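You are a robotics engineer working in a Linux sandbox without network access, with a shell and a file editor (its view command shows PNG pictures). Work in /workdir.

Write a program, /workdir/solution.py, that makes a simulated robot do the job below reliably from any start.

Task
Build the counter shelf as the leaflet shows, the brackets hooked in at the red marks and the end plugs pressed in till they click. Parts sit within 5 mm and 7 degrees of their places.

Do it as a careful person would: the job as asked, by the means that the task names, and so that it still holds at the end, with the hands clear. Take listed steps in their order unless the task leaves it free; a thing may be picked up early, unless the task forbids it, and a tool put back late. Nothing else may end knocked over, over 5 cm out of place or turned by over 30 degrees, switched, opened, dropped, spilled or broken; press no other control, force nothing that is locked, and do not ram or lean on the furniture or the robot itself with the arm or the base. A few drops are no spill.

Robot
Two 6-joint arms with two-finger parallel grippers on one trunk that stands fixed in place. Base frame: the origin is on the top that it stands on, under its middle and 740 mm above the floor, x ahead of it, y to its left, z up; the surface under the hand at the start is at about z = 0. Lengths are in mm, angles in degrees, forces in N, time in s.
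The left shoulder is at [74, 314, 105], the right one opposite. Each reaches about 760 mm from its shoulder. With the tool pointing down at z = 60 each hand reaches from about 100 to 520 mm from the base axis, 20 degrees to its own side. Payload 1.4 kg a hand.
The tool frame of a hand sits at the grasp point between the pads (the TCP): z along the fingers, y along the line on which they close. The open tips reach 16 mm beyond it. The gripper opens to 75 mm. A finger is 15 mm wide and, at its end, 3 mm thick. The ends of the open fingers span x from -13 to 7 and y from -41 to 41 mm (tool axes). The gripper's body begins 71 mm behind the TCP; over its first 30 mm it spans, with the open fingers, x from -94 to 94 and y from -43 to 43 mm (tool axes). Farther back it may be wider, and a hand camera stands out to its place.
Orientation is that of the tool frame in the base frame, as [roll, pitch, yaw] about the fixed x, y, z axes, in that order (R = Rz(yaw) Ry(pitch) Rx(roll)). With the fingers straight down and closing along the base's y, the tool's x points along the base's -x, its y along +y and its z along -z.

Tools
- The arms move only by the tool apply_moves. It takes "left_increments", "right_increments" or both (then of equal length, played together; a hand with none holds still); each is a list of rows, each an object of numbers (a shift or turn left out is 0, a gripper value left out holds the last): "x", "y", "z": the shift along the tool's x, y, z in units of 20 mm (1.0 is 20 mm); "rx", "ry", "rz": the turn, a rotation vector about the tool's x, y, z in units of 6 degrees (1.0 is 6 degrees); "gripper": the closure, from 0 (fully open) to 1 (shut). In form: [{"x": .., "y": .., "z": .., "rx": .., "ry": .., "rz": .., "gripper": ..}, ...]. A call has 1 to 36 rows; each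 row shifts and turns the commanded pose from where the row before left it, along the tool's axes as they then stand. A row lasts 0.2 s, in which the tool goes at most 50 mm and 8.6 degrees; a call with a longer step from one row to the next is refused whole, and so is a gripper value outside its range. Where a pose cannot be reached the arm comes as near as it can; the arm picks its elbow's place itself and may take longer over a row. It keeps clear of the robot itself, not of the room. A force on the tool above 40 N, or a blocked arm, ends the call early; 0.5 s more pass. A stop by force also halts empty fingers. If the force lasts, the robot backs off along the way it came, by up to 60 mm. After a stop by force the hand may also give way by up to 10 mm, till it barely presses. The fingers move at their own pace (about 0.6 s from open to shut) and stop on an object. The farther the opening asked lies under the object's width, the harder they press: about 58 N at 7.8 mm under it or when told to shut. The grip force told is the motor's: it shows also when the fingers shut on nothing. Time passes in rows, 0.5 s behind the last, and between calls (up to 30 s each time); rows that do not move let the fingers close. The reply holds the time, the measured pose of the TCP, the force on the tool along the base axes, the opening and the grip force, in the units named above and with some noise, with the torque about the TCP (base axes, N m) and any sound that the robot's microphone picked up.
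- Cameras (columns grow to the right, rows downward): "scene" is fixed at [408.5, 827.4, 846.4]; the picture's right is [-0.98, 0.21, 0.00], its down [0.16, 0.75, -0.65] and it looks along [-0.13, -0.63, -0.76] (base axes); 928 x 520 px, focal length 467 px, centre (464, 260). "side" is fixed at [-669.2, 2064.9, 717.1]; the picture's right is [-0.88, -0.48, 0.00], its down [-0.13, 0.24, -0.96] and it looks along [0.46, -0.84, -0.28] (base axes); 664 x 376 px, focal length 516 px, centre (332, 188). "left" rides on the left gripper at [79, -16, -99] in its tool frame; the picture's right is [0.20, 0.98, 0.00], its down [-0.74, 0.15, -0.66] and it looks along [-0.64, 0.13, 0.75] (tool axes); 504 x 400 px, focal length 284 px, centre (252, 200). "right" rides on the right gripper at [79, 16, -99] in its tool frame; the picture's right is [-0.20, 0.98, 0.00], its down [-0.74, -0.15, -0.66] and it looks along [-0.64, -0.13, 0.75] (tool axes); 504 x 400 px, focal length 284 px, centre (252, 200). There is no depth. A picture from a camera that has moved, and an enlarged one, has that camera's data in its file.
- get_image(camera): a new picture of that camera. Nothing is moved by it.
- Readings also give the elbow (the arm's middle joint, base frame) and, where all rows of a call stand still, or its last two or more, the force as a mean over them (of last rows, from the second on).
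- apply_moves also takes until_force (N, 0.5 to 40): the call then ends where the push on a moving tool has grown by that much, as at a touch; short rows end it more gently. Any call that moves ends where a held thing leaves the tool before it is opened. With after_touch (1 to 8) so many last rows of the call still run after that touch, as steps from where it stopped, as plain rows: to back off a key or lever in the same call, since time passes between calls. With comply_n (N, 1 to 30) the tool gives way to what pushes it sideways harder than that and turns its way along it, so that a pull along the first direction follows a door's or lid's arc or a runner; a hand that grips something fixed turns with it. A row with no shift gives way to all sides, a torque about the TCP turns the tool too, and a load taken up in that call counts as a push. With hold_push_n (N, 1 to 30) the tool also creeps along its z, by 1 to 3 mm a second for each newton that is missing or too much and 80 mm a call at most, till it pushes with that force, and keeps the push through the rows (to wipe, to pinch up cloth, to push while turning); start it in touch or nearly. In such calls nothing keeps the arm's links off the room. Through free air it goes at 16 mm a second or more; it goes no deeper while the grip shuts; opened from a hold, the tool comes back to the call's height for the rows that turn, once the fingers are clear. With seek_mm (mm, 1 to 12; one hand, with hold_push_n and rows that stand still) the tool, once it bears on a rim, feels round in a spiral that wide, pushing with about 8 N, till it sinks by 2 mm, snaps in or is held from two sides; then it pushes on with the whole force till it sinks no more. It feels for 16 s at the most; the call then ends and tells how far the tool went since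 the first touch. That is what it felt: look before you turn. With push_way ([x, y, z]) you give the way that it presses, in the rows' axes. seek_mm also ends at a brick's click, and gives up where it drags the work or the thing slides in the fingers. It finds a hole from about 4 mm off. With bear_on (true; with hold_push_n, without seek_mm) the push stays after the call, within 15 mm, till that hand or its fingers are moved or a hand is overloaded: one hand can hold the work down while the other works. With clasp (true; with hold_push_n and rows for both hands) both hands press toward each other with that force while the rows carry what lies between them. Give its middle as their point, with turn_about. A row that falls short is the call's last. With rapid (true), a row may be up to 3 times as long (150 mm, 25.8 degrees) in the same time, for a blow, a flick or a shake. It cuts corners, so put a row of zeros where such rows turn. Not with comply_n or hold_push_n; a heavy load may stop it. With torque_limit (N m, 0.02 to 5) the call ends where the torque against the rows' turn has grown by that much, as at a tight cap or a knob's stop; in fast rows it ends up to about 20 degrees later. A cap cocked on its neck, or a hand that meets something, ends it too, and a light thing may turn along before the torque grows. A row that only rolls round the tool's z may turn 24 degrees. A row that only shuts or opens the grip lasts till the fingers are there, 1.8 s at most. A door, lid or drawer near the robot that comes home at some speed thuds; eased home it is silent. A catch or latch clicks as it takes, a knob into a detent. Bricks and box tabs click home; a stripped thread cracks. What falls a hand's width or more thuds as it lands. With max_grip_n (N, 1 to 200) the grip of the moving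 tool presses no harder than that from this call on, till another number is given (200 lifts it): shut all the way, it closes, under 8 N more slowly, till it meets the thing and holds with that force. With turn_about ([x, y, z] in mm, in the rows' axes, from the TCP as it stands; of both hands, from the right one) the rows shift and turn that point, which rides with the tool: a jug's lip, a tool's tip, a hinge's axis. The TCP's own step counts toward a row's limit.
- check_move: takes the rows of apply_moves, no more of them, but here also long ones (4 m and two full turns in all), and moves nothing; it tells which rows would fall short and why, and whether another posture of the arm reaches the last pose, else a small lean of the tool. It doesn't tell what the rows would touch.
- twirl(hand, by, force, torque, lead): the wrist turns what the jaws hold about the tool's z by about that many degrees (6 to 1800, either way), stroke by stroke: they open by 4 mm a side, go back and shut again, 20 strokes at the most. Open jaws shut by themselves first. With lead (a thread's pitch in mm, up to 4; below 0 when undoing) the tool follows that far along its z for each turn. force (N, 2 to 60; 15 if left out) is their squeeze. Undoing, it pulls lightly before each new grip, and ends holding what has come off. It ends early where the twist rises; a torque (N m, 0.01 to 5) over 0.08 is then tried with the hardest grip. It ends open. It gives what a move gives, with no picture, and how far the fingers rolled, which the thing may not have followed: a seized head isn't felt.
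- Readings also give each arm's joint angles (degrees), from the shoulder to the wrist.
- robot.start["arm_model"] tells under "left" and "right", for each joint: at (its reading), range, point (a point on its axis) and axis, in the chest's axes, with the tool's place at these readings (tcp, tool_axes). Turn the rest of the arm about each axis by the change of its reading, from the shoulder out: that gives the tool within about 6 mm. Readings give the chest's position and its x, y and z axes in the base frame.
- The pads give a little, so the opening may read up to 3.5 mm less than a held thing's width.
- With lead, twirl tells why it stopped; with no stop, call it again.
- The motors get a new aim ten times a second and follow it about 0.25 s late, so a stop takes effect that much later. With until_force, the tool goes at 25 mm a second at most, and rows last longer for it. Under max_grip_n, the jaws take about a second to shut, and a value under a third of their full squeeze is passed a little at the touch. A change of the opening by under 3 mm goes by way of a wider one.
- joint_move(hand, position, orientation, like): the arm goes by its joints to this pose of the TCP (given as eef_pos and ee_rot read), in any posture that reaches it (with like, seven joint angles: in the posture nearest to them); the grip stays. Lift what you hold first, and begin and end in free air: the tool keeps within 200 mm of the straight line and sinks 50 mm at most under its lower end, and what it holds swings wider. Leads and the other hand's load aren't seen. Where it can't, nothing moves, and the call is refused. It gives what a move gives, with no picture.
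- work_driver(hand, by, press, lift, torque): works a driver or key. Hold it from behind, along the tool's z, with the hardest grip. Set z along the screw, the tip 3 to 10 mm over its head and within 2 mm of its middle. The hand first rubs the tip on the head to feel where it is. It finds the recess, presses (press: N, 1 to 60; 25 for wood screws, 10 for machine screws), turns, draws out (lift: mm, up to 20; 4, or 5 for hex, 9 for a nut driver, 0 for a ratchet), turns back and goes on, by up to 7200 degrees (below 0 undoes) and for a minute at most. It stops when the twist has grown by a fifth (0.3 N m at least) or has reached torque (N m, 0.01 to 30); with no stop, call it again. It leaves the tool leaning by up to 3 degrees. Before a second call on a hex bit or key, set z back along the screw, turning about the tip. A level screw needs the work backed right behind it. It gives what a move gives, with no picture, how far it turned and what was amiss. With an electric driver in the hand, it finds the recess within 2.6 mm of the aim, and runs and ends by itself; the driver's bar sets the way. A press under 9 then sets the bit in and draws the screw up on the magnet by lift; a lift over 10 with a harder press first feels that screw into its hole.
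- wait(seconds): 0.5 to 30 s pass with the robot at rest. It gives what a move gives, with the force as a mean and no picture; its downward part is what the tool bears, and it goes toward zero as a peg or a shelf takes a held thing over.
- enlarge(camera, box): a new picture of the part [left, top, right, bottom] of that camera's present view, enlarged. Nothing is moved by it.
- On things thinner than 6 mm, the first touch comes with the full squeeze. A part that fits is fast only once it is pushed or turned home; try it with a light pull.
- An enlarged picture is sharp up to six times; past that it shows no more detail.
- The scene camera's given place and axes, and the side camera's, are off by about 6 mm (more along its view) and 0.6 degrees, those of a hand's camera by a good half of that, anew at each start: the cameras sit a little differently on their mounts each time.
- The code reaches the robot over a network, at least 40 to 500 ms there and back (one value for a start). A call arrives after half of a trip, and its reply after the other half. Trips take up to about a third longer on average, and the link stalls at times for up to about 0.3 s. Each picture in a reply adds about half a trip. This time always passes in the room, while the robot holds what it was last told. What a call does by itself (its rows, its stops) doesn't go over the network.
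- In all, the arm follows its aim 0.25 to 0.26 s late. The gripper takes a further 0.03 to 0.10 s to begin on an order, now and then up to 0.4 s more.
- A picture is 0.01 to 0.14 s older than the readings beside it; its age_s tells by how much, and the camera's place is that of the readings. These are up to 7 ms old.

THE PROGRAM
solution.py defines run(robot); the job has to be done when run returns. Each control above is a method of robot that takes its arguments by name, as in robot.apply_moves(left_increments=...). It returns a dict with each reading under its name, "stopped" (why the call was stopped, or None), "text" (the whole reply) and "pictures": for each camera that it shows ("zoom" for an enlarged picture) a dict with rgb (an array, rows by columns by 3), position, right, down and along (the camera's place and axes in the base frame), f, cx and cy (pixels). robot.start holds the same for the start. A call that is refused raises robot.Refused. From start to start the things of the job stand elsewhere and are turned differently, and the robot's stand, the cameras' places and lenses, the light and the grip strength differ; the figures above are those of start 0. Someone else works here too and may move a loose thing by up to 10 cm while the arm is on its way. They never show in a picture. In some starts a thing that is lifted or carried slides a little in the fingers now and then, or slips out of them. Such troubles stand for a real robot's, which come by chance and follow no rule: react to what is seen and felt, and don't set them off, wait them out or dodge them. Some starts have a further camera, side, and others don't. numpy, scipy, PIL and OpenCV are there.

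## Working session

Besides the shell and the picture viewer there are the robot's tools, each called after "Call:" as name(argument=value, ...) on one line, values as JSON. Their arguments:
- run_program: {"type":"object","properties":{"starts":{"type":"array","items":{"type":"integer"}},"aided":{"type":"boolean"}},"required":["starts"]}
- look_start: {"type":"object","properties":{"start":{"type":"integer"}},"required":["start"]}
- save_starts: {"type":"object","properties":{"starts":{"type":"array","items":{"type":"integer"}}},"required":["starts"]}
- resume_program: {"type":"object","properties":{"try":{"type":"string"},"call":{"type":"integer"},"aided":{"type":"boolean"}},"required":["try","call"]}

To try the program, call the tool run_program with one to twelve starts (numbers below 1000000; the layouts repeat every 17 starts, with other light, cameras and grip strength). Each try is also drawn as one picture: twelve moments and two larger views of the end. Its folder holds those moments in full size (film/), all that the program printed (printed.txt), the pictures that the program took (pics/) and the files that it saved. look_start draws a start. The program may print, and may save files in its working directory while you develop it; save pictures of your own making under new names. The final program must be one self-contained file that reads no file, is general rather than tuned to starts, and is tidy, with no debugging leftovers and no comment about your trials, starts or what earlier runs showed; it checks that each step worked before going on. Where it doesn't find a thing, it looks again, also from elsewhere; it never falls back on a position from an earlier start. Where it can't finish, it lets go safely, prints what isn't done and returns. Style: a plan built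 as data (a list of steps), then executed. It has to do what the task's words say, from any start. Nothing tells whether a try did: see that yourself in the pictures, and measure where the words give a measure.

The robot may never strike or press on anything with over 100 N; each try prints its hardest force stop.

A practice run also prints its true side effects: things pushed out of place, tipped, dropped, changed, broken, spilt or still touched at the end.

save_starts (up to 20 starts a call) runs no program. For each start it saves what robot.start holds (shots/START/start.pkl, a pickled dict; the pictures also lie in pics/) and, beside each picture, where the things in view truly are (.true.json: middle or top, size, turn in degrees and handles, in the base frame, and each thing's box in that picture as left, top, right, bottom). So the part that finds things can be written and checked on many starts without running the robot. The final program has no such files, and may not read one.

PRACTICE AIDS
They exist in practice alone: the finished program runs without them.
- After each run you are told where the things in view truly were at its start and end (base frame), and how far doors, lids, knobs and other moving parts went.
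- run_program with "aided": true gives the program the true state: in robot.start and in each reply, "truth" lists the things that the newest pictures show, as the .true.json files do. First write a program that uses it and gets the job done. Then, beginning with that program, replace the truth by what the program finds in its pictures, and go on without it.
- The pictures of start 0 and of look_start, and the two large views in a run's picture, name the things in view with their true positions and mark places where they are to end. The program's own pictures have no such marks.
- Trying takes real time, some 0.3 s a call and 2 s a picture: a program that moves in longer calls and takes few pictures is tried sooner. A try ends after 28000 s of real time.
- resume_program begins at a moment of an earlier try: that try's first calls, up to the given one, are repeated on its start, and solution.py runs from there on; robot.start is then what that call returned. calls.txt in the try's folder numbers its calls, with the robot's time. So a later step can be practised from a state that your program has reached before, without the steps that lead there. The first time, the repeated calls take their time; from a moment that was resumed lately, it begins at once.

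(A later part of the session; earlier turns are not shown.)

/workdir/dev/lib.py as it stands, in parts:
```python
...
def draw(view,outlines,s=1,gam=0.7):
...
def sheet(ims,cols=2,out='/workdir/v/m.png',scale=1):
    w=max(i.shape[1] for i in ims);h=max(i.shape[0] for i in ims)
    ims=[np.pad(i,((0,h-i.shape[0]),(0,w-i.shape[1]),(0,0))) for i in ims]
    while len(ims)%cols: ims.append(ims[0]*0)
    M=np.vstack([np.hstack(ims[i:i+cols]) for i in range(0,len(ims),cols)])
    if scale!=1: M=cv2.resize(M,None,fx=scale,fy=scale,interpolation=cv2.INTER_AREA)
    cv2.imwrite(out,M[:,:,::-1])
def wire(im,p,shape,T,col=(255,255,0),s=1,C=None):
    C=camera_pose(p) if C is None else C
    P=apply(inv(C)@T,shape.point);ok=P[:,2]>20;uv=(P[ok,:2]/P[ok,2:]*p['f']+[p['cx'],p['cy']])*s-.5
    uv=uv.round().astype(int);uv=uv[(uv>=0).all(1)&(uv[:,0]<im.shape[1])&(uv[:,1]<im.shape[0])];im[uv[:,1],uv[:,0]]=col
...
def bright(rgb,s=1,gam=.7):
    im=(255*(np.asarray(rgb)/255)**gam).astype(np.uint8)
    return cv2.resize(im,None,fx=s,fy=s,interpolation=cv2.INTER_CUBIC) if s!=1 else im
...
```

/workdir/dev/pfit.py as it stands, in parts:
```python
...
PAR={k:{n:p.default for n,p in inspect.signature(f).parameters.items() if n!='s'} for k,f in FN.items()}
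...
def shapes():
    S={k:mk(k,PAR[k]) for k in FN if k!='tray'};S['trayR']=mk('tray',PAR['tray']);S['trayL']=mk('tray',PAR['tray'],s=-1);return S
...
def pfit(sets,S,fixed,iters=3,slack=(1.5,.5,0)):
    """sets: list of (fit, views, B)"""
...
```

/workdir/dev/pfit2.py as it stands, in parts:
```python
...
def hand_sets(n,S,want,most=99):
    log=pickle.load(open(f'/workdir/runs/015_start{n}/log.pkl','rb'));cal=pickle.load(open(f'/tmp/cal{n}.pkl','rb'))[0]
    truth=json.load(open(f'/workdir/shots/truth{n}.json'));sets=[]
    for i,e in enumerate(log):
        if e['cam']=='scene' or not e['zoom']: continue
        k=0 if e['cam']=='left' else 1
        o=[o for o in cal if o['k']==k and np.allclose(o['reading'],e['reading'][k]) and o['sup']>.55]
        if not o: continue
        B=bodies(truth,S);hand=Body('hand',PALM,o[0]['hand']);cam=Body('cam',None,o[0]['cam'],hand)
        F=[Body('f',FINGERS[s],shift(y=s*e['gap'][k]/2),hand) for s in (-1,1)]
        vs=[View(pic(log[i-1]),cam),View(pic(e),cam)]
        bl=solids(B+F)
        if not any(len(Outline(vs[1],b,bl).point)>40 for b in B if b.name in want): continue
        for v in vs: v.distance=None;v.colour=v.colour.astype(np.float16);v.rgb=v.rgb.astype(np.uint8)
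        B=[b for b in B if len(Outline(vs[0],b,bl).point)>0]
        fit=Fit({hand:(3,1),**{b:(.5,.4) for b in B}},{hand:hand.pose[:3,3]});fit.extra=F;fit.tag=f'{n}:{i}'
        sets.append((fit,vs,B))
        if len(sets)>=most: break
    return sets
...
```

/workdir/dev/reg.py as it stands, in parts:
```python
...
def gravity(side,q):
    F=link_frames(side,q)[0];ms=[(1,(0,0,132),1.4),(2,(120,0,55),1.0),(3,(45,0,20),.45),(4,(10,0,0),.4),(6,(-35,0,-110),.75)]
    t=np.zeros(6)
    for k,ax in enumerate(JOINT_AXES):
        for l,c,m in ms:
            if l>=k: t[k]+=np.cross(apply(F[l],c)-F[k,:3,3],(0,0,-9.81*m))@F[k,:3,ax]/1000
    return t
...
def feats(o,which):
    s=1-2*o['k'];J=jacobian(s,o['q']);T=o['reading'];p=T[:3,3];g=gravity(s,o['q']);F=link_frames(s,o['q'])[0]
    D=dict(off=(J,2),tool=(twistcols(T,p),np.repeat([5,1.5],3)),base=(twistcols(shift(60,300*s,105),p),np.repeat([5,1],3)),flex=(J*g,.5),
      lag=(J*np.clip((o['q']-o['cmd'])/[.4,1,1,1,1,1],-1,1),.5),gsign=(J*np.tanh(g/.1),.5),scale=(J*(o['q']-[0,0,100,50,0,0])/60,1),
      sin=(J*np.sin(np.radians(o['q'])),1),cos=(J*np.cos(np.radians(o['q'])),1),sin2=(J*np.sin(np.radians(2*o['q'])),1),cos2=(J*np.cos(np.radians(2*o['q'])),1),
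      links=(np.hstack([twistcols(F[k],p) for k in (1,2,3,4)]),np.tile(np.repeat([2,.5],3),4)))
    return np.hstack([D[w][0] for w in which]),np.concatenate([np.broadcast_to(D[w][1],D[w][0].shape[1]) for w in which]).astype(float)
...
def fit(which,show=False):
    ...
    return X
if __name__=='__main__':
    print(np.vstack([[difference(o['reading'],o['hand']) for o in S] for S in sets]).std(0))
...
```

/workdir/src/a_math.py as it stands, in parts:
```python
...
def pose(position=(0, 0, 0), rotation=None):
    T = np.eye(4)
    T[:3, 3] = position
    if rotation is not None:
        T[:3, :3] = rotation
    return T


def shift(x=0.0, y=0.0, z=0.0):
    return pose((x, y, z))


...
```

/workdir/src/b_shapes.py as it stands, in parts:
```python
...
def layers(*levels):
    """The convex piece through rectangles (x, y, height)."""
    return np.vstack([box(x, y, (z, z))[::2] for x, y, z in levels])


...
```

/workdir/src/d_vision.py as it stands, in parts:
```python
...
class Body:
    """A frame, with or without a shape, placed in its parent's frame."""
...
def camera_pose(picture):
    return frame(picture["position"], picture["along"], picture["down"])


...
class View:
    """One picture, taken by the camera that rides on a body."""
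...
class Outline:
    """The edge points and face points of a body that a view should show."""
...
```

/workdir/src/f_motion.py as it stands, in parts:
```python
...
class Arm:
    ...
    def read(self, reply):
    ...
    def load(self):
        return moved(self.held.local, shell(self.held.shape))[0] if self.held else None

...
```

View /workdir/v/m.png

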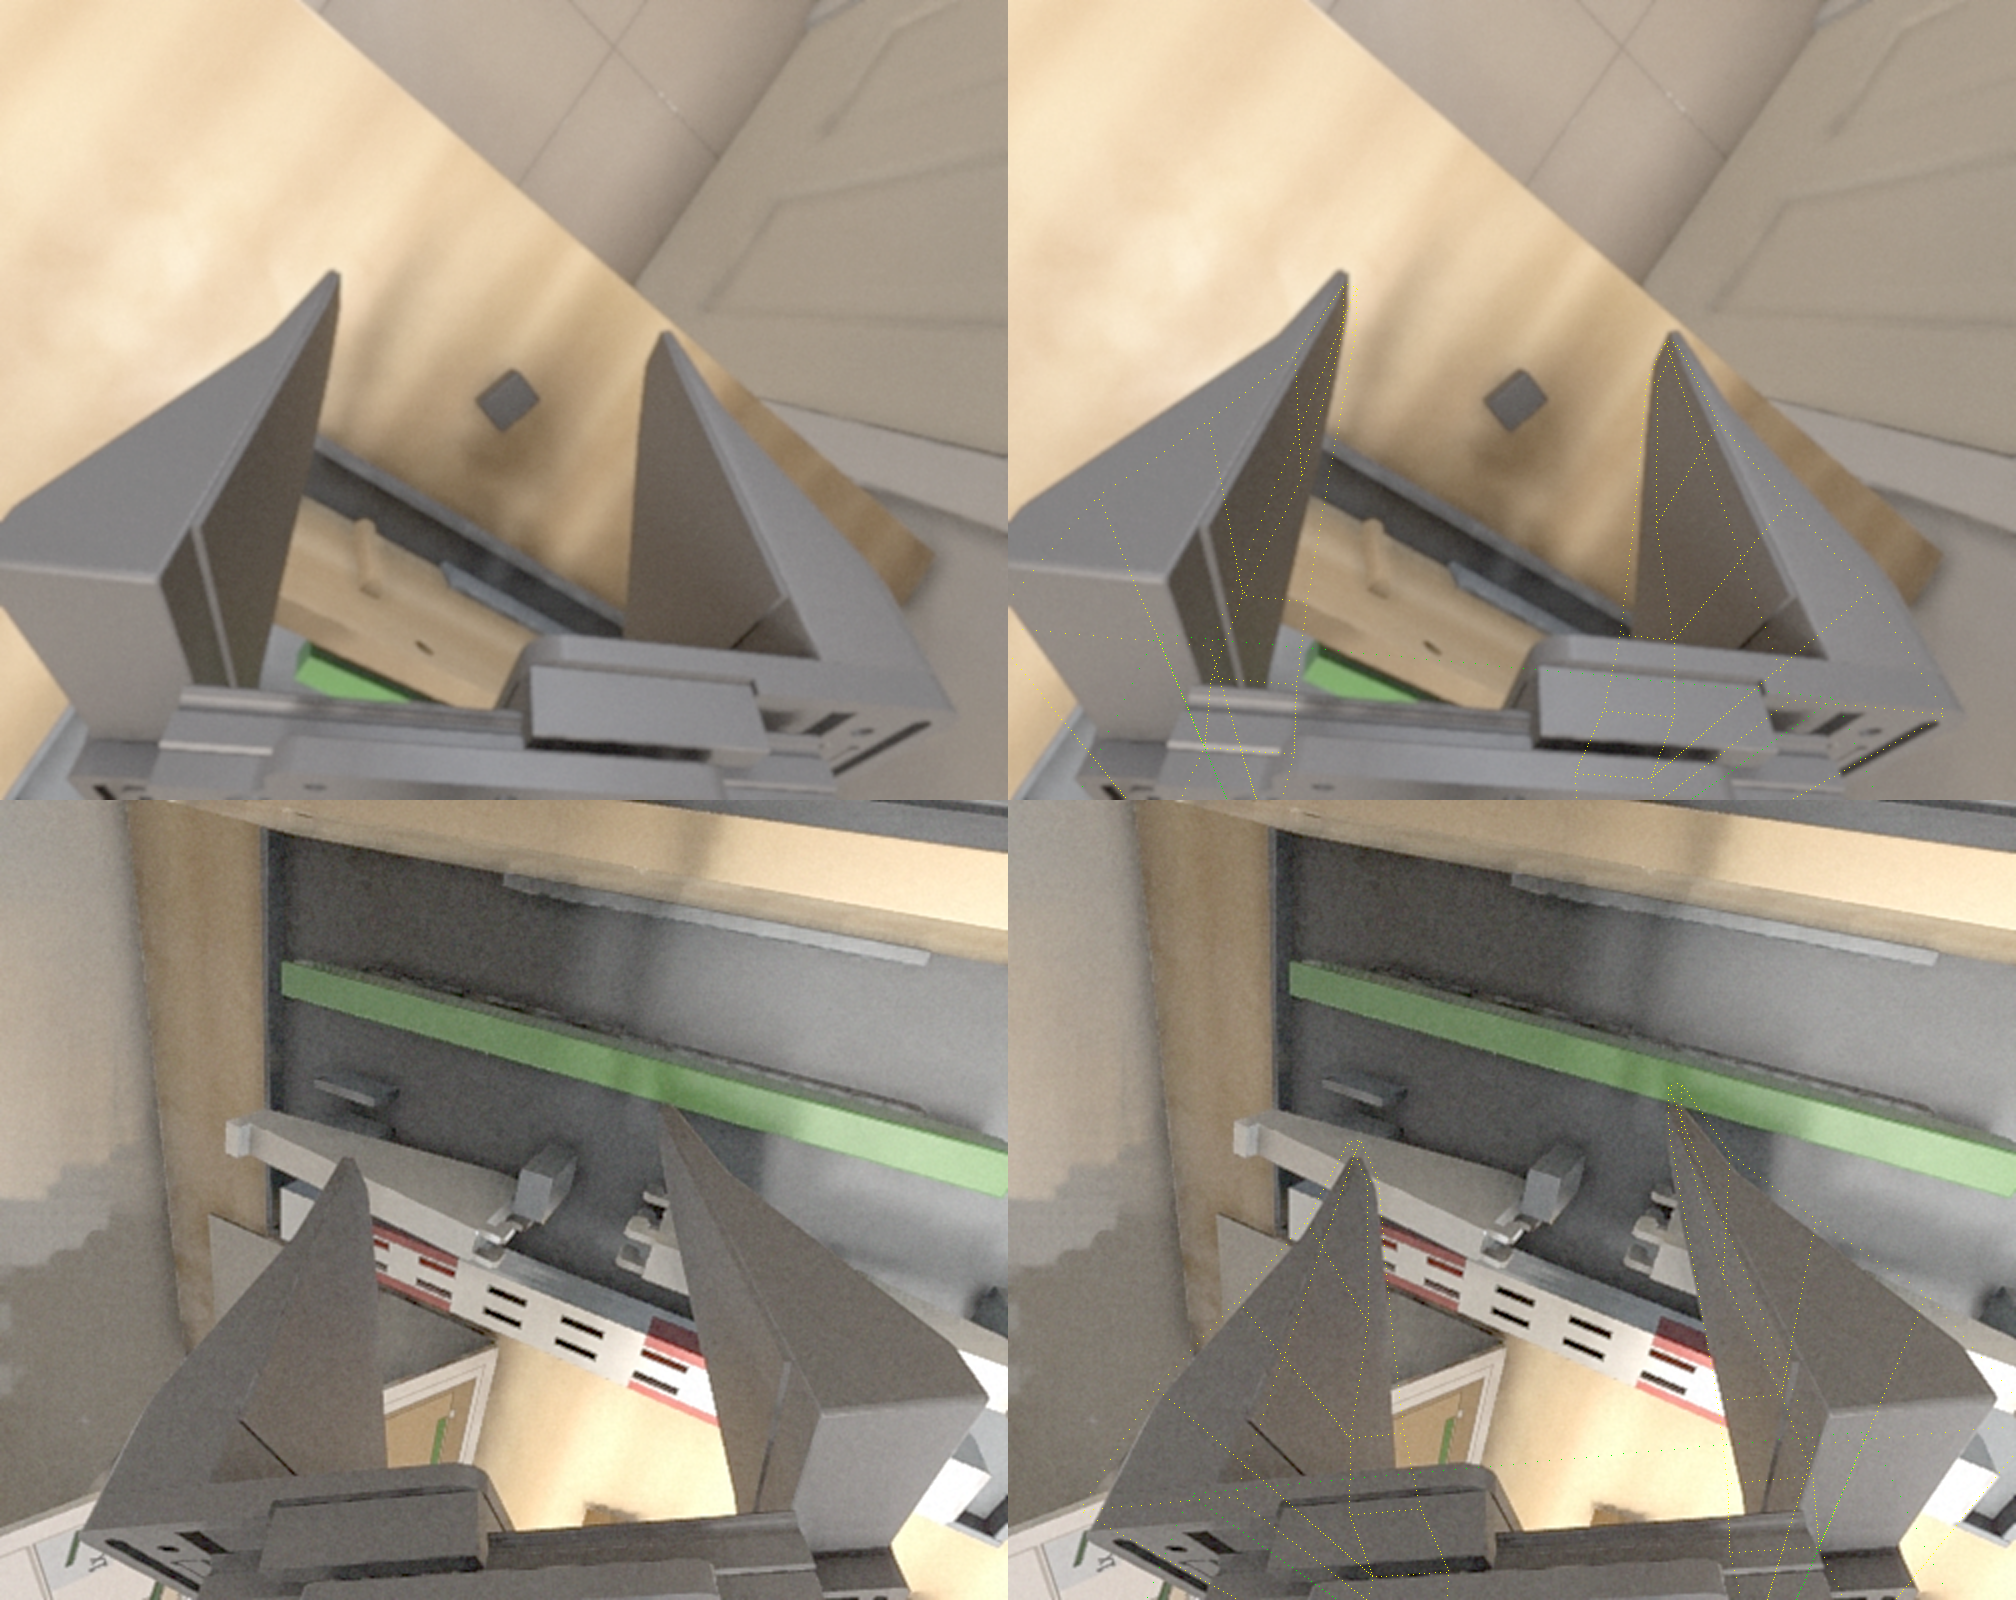

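```bash
cd /workdir && cat > dev/t1.py <<'E'
src=open('/workdir/dev/reg.py').read().split("if __name__")[0].replace("np.repeat([5,1.5],3)","np.repeat([4,.35],3)").replace("off=(J,2)","off=(J,np.array([.3,.4,.4,4,1.5,1.5]))").replace("np.repeat([5,1],3)","np.array([12,2,3,.3,1,.3])")
exec(src)
X=fit(['tool','off','flex','base','lag']);print(X[:,:12]);np.save('/tmp/mount.npy',X[:,:6])
def pic(e): return {**e['pic'],'rgb':cv2.imdecode(e['pic']['rgb'],1)}
ims=[]
for j,n in enumerate((7,2,14,16)):
    L=pickle.load(open(f'/workdir/runs/015_start{n}/log.pkl','rb'))
    for k,cam in enumerate(('left','right')):
        E=[e for e in L if e['cam']==cam and not e['zoom']];p=pic(E[0])
        G=np.median([pic(e)['rgb'] for e in E],0)
        C=inv(E[0]['reading'][k])@camera_pose(p);x=X[2*j+k,:6];C=pose(x[:3],rot(x[3:]))@C
        im=bright(G,4,.55)
        for s in (-1,1): wire(im,p,FINGERS[s],shift(y=s*E[0]['gap'][k]/2),s=4,C=C)
        ims.append(im[480:1000,500:1500])
        pickle.dump((G,p,C,E[0]['gap'][k]),open(f'/tmp/fing{2*j+k}.pkl','wb'))
sheet(ims,2)
E
python3 dev/t1.py
```

```text
['tool', 'off', 'flex', 'base', 'lag'] res [0.54 0.64 0.63 0.24 0.18 0.11]Traceback (most recent call last):
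  File "/workdir/dev/t1.py", line 3, in <module>
    X=fit(['tool','off','flex','base','lag']);print(X[:,:12]);np.save('/tmp/mount.npy',X[:,:6])
                                                    ~^^^^^^^
TypeError: list indices must be integers or slices, not tuple
```

View /workdir/v/m.png

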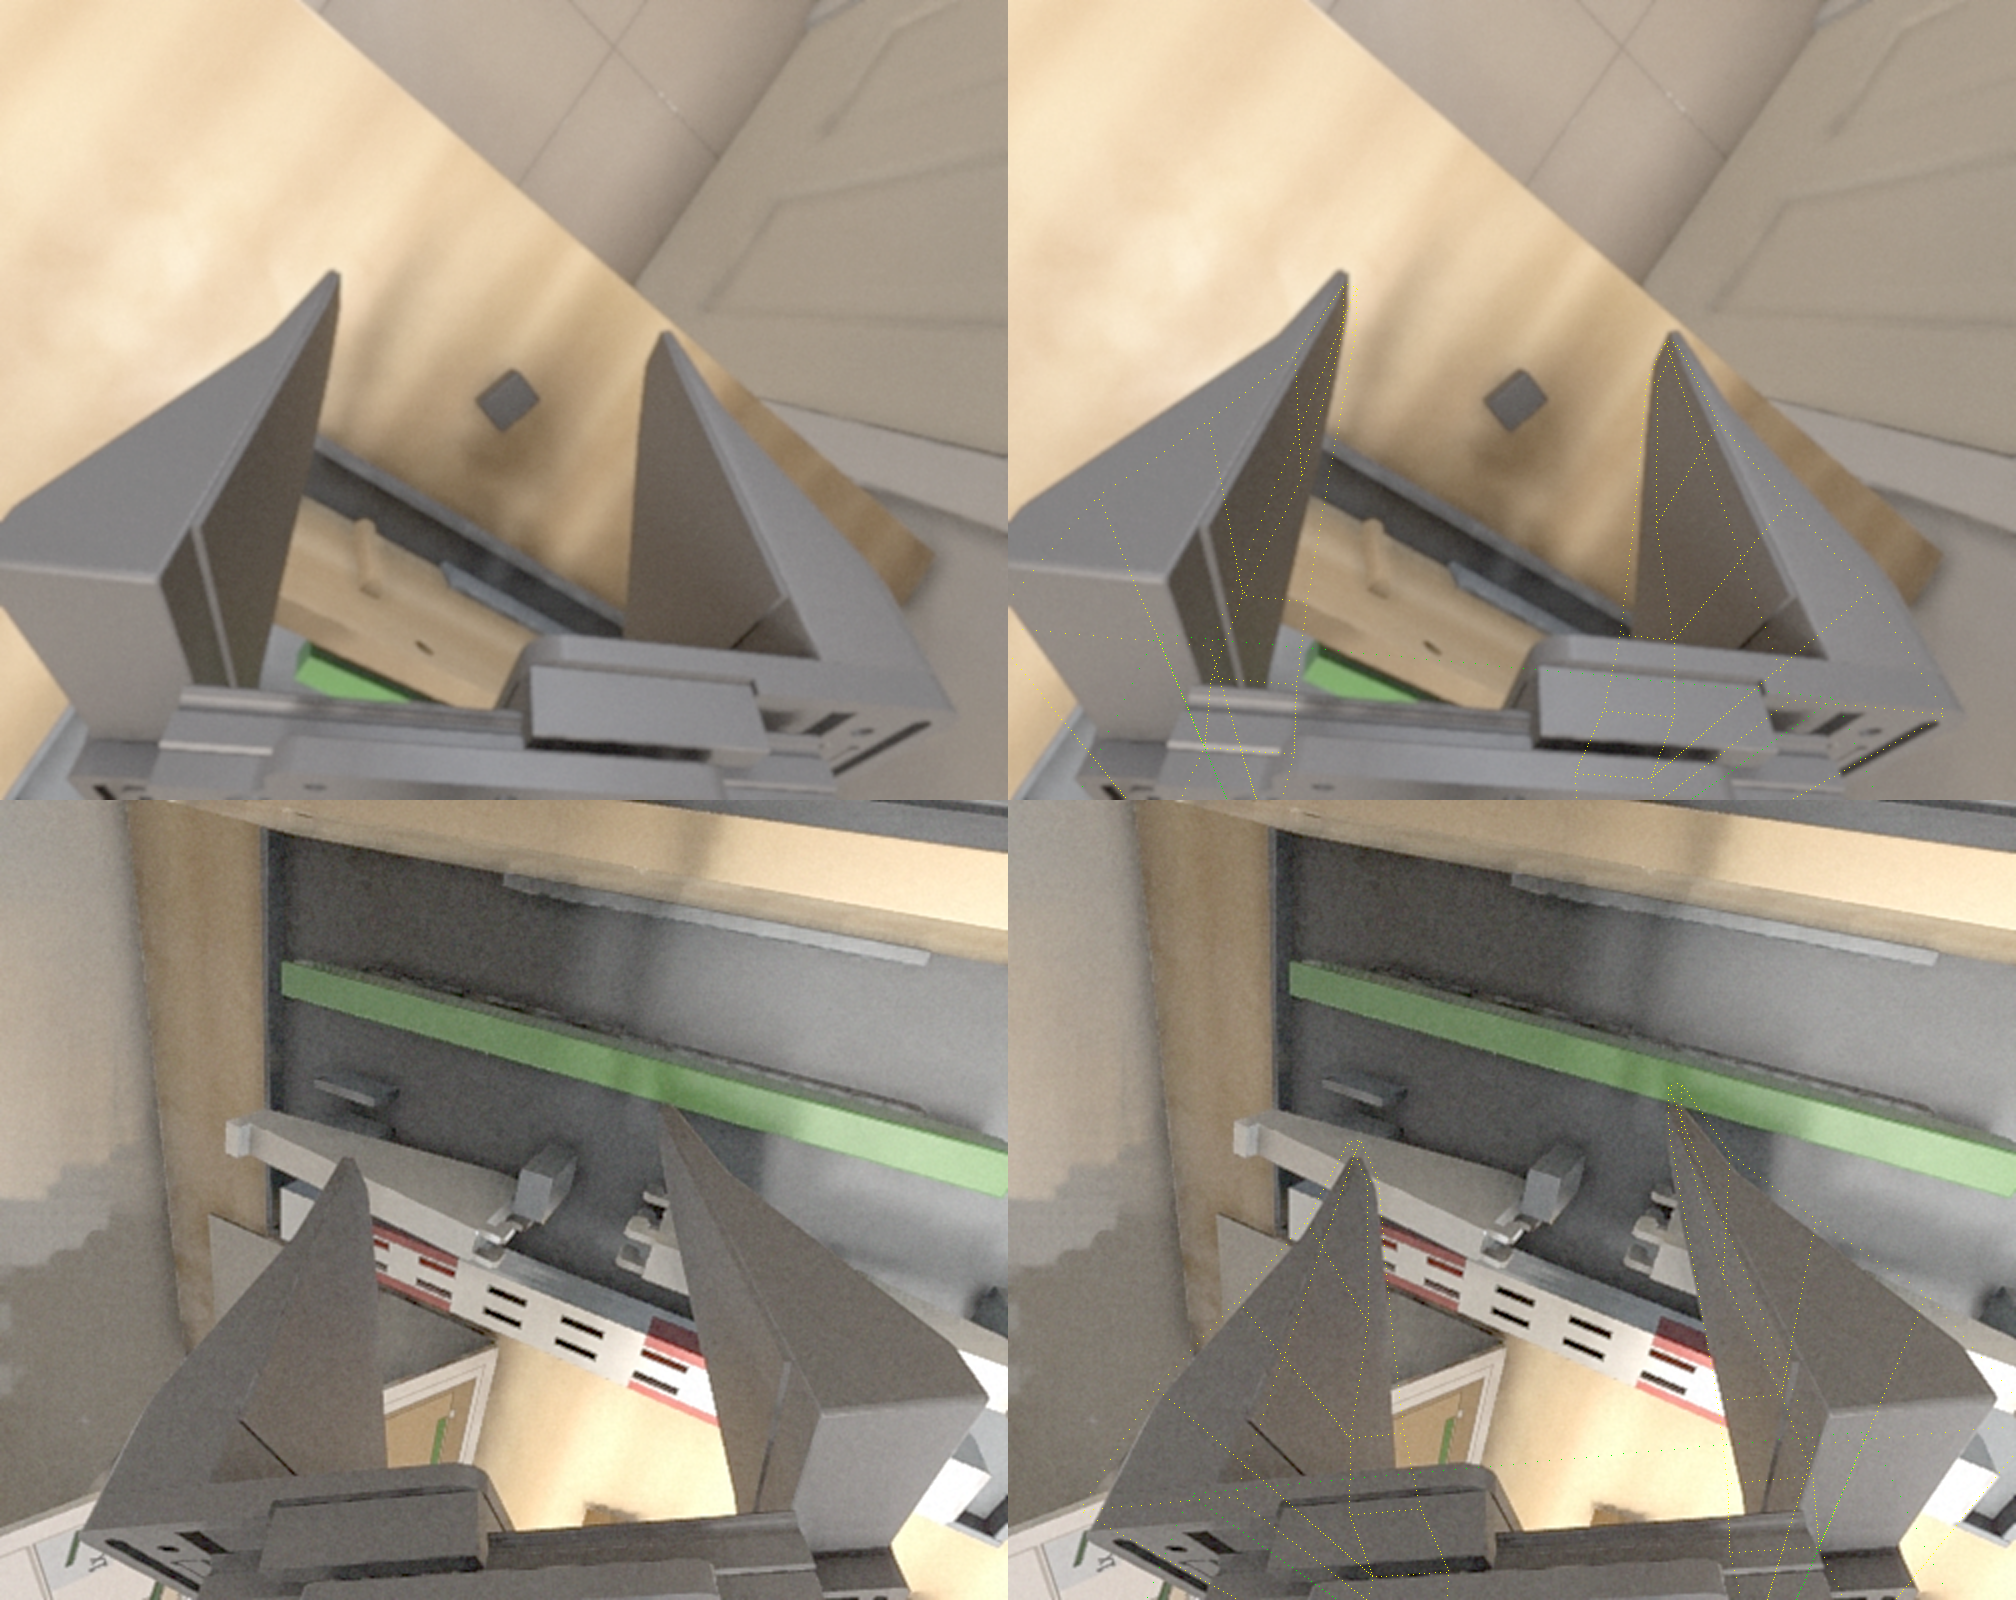

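```bash
cd /workdir && sed -i "s/X=fit(\['tool','off','flex','base','lag'\])/X=np.array(fit(['tool','off','flex','base','lag']))/; s/sheet(ims,2)/sheet(ims[:6],2,scale=.75)/" dev/t1.py && python3 dev/t1.py
```

```text
['tool', 'off', 'flex', 'base', 'lag'] res [0.54 0.64 0.63 0.24 0.18 0.11]
[[ 0.74 -0.15 -0.62 -0.31  0.03  0.05  0.08  0.46  0.27  1.97 -0.22  0.94]
 [ 1.3   0.46  0.26  0.05 -0.09  0.03 -0.17  0.26 -0.17  1.95  0.76  0.66]
 [-5.96  1.74  1.23 -0.07  0.05 -0.04 -0.18  0.09 -0.04 -0.37  1.58 -0.52]
 [-0.25 -0.25 -4.19 -0.17 -0.09  0.04  0.12  0.15  0.07  2.04  0.17  0.74]
 [-8.63  0.77  5.46  0.4   0.21  0.11 -0.01  0.21  0.12  1.97 -0.21  2.04]
 [ 2.76  0.38 -0.19  0.01 -0.02 -0.14 -0.34  0.24  0.08 -1.34  2.28 -2.54]
 [-2.74  1.78  1.79 -0.25 -0.36  0.05 -0.17 -0.29 -0.17  0.17  1.44  1.14]
 [ 0.8  -2.11  0.15  0.23  0.14 -0.05 -0.34  0.42  0.08 -6.46  2.11 -1.21]]
```

View /workdir/v/m.png

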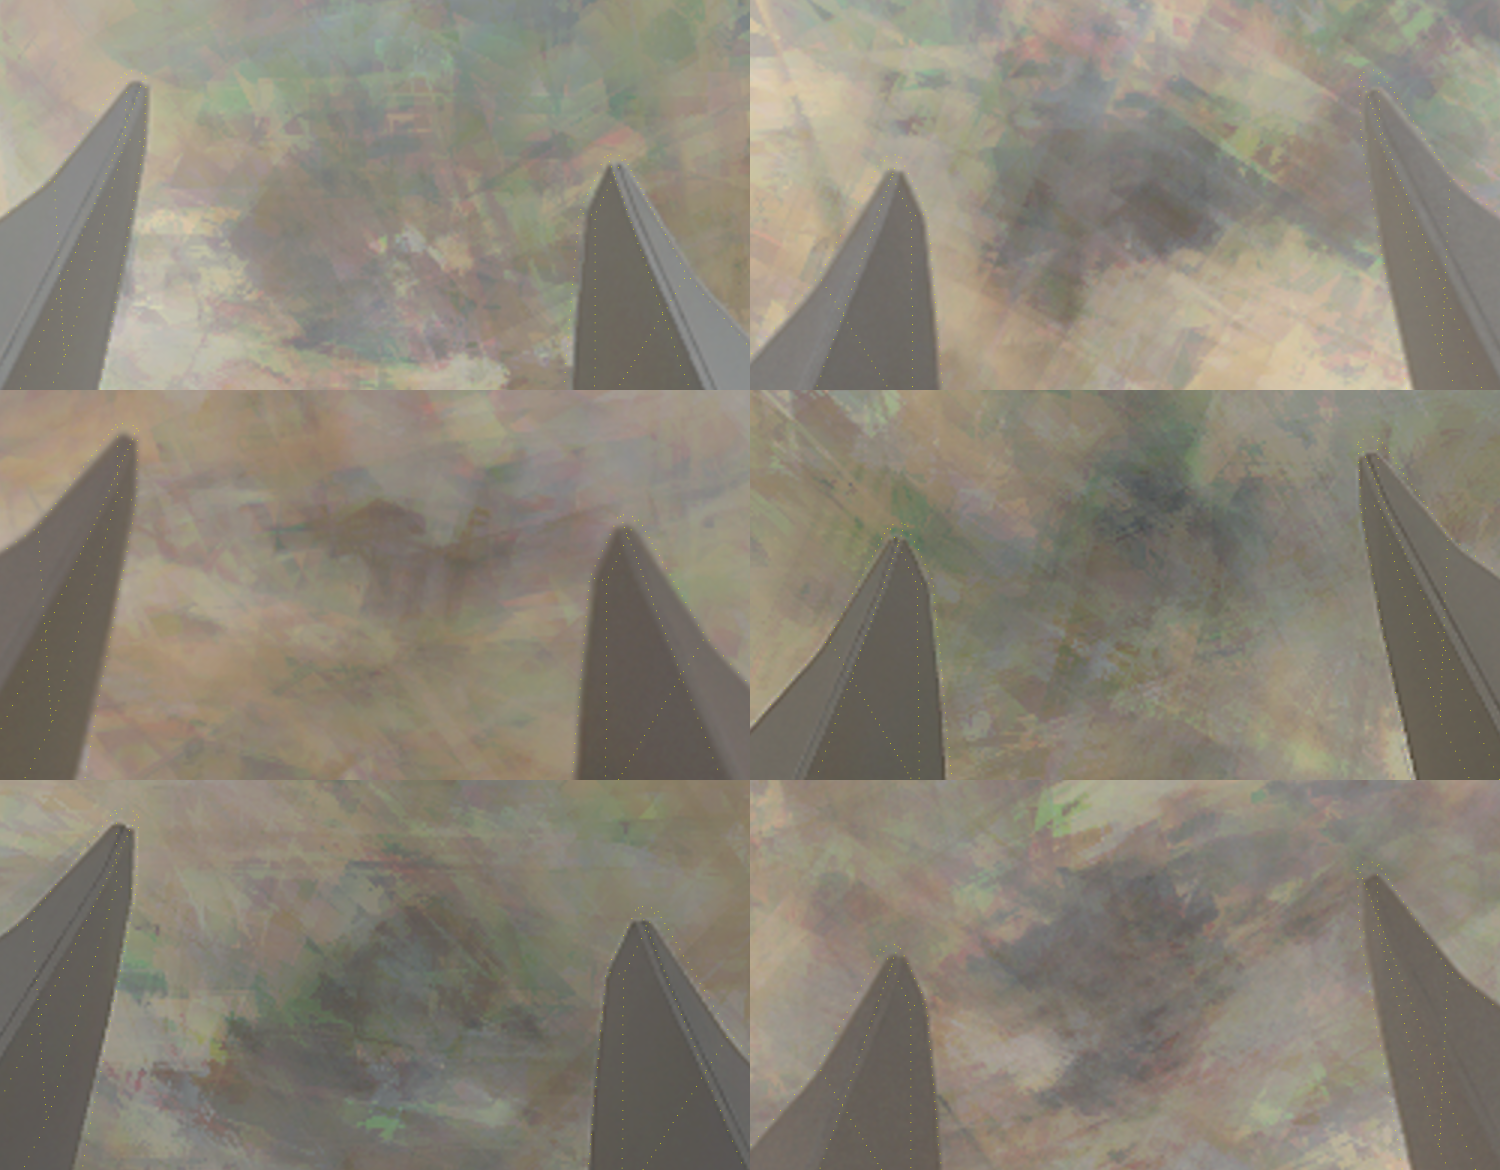

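```bash
cd /workdir && cat > dev/t1.py <<'E'
exec(open('/workdir/dev/pfit.py').read().split("if __name__")[0])
def finger(s=1,n0=7,f0=-6,z0=15.5,t0=3,n1=7,f1=-29,z1=-12,t1=6,n2=7,f2=-48,t2=14):
    lv=[((f0,n0),(0,t0*s),z0),((f1,n1),(0,t1*s),z1),((f2,n2),(0,t2*s),-32)]
    return [(layers(a,b),GREY,0) for a,b in zip(lv,lv[1:])],[]
FN={'tray':finger};PAR={'tray':{n:p.default for n,p in inspect.signature(finger).parameters.items() if n!='s'}}
O0=Outline.__init__
def init(self,view,body,bl,most=260,border=3):
    O0(self,view,body,bl,most,border);self.weight[self.crease|(self.point[:,2]<-31)|((self.point[:,2]<10)&(abs(self.way[:,2])<.1))]=0
Outline.__init__=init
S=shapes();sets=[]
for j in range(8):
    G,p,C,gap=pickle.load(open(f'/tmp/fing{j}.pkl','rb'));cam=Body('cam',None,C)
    B=[Body('trayR',S['trayR'],shift(y=gap/2)),Body('trayL',S['trayL'],shift(y=-gap/2))]
    v=View({**p,'rgb':G},cam);v.noise=.5
    sets.append((Fit({cam:(.8,.15)}),[v],B))
pfit(sets,S,dict(),8,(3,2,1.5,1,.5,0,0,0))
for f,_,_ in sets: print(f.state,np.sqrt(np.diag(f.cov)))
sheet([draw(V[0],f.O,3)[350:800,300:1200] for f,V,_ in sets[:4]],2,scale=.7)
E
python3 dev/t1.py
```

```text
Traceback (most recent call last):
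  File "/workdir/dev/t1.py", line 16, in <module>
    pfit(sets,S,dict(),8,(3,2,1.5,1,.5,0,0,0))
    ~~~~^^^^^^^^^^^^^^^^^^^^^^^^^^^^^^^^^^^^^^
  File "<string>", line 52, in pfit
AttributeError: 'Body' object has no attribute 'odd'
```

```bash
cd /workdir && sed -i 's/^S=shapes();sets=\[\]/Body.odd=False;S=shapes();sets=[]/' dev/t1.py && python3 dev/t1.py
```

```text
tray n0=5.66(0.34) f0=-6.22(0.56) z0=14.25(0.36) t0=2.51(0.21) n1=7.52(0.54) f1=-27.96(0.73) z1=-14.34(0.90) t1=6.27(0.39) n2=7.09(0.72) f2=-39.14(0.63) t2=14.05(0.77)
[-0.61 -0.4  -0.26  0.08 -0.04 -0.01] [0.28 0.34 0.42 0.13 0.14 0.13]
[ 0.41 -0.16  0.44 -0.02  0.06  0.02] [0.28 0.34 0.42 0.12 0.14 0.13]
[ 0.07  0.15 -0.47  0.08 -0.03 -0.09] [0.27 0.33 0.4  0.13 0.14 0.13]
[ 0.22  0.17  0.26 -0.07  0.02  0.04] [0.29 0.35 0.43 0.13 0.14 0.13]
[ 0.38  0.4  -0.18  0.05 -0.01 -0.09] [0.26 0.32 0.38 0.12 0.14 0.13]
[ 0.02 -0.56 -0.24 -0.01 -0.01  0.06] [0.28 0.34 0.41 0.12 0.14 0.13]
[ 0.4   0.16 -0.17  0.04  0.02 -0.06] [0.27 0.33 0.4  0.12 0.14 0.13]
[-0.92 -1.02  0.65  0.01 -0.    0.06] [0.28 0.34 0.41 0.12 0.14 0.13]
```

```bash
cd /workdir && cat > dev/t1.py <<'E'
src=open('/workdir/dev/reg.py').read().split("if __name__")[0].replace("np.repeat([5,1.5],3)","np.repeat([4,.35],3)").replace("off=(J,2)","off=(J,np.array([.3,.4,.4,4,1.5,1.5]))").replace("np.repeat([5,1],3)","np.array([12,2,3,.3,1,.3])")
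exec(src)
X=np.array(fit(['tool','off','flex','base','lag'],True));print(X[:,12:])
for q in ([0,0,100,50,0,0],[0,30,80,-20,0,0],[0,30,80,60,50,90]): print(gravity(1,np.array(q,float)))
E
python3 dev/t1.py; grep -n "left_ft\|Stopped\|sound" runs/014_start1/calls.txt | head -3; head -c 1200 runs/014_start1/calls.txt; cat runs/015_start7/printed.txt | head -3
```

```text
['tool', 'off', 'flex', 'base', 'lag'] res [0.54 0.64 0.63 0.24 0.18 0.11]
tool mean [-1.5   0.33  0.48 -0.01 -0.02  0.01] sd [3.71 1.16 2.52 0.23 0.16 0.07]
off mean [-0.13  0.19  0.03 -0.01  0.99  0.16] sd [0.17 0.22 0.14 2.73 0.94 1.38]
flex mean [0.   0.05 0.06 0.44 0.67 0.03] sd [0.   0.01 0.06 0.08 0.09 0.19]
base mean [ 1.27 -1.32 -1.2  -0.02 -0.96 -0.13] sd [10.05  1.24  2.01  0.2   0.26  0.17]
lag mean [0.2  0.08 0.02 0.07 0.11 0.08] sd [0.02 0.03 0.01 0.04 0.01 0.04]
[[  0.     0.05   0.01   0.47   0.82  -0.04   9.03  -0.89  -2.51   0.31  -1.19   0.08   0.2    0.11   0.01   0.08   0.11   0.08]
 [  0.     0.05   0.01   0.48   0.68   0.38   6.4    0.05  -3.95  -0.13  -0.93  -0.17   0.17   0.1    0.01   0.07   0.09   0.14]
 [  0.     0.05  -0.04   0.56   0.61  -0.03  -2.91  -1.99  -1.21  -0.04  -0.63  -0.18   0.2    0.06   0.03   0.06   0.1    0.03]
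 [  0.     0.04   0.13   0.49   0.57   0.1   10.59  -3.83  -1.27   0.07  -0.86   0.12   0.16   0.05   0.04   0.13   0.11   0.08]
 [  0.     0.06   0.03   0.38   0.66  -0.09   8.84  -1.23  -2.56   0.16  -0.98  -0.01   0.21   0.12   0.03   0.12   0.1    0.02]
 [  0.     0.06   0.11   0.43   0.64   0.2   -2.69  -1.26   0.28   0.04  -1.02  -0.34   0.23   0.08   0.02   0.01   0.14   0.05]
 [  0.     0.06   0.09   0.43   0.55  -0.32   2.9   -1.86  -1.58  -0.19  -0.62  -0.17   0.19   0.09   0.05   0.03   0.13   0.11]
 [  0.     0.04   0.15   0.28   0.8    0.06 -22.     0.46   3.16  -0.37  -1.44  -0.34   0.22   0.03   0.     0.05   0.11   0.15]]
[0.   5.97 5.97 0.76 0.   0.  ]
[ 0.   10.99  6.71  1.49  0.    0.  ]
[ 0.    9.81  5.53  0.31 -0.38 -0.01]
1 1.0 s apply_moves
2 8.9 s apply_moves
3 9.7 s apply_moves
4 10.7 s apply_moves
5 10.8 s get_image
6 13.5 s apply_moves
7 14.6 s apply_moves
8 14.7 s get_image
9 16.5 s apply_moves
10 17.5 s apply_moves
11 17.6 s get_image
12 19.3 s apply_moves
13 21.2 s apply_moves
14 21.3 s get_image
15 23.8 s apply_moves
16 23.9 s get_image
17 25.7 s apply_moves
18 25.8 s get_image
19 27.5 s apply_moves
20 27.6 s get_image
21 29.2 s apply_moves
22 29.4 s get_image
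23 31.1 s apply_moves
24 31.2 s get_image
25 33.1 s apply_moves
26 34.7 s apply_moves
27 36.0 s apply_moves
clock: 5.0
left_eef_pos: [262.1, 411.6, 370.4]
left_ee_rot: [-178.4, 64.5, -149.6]
```

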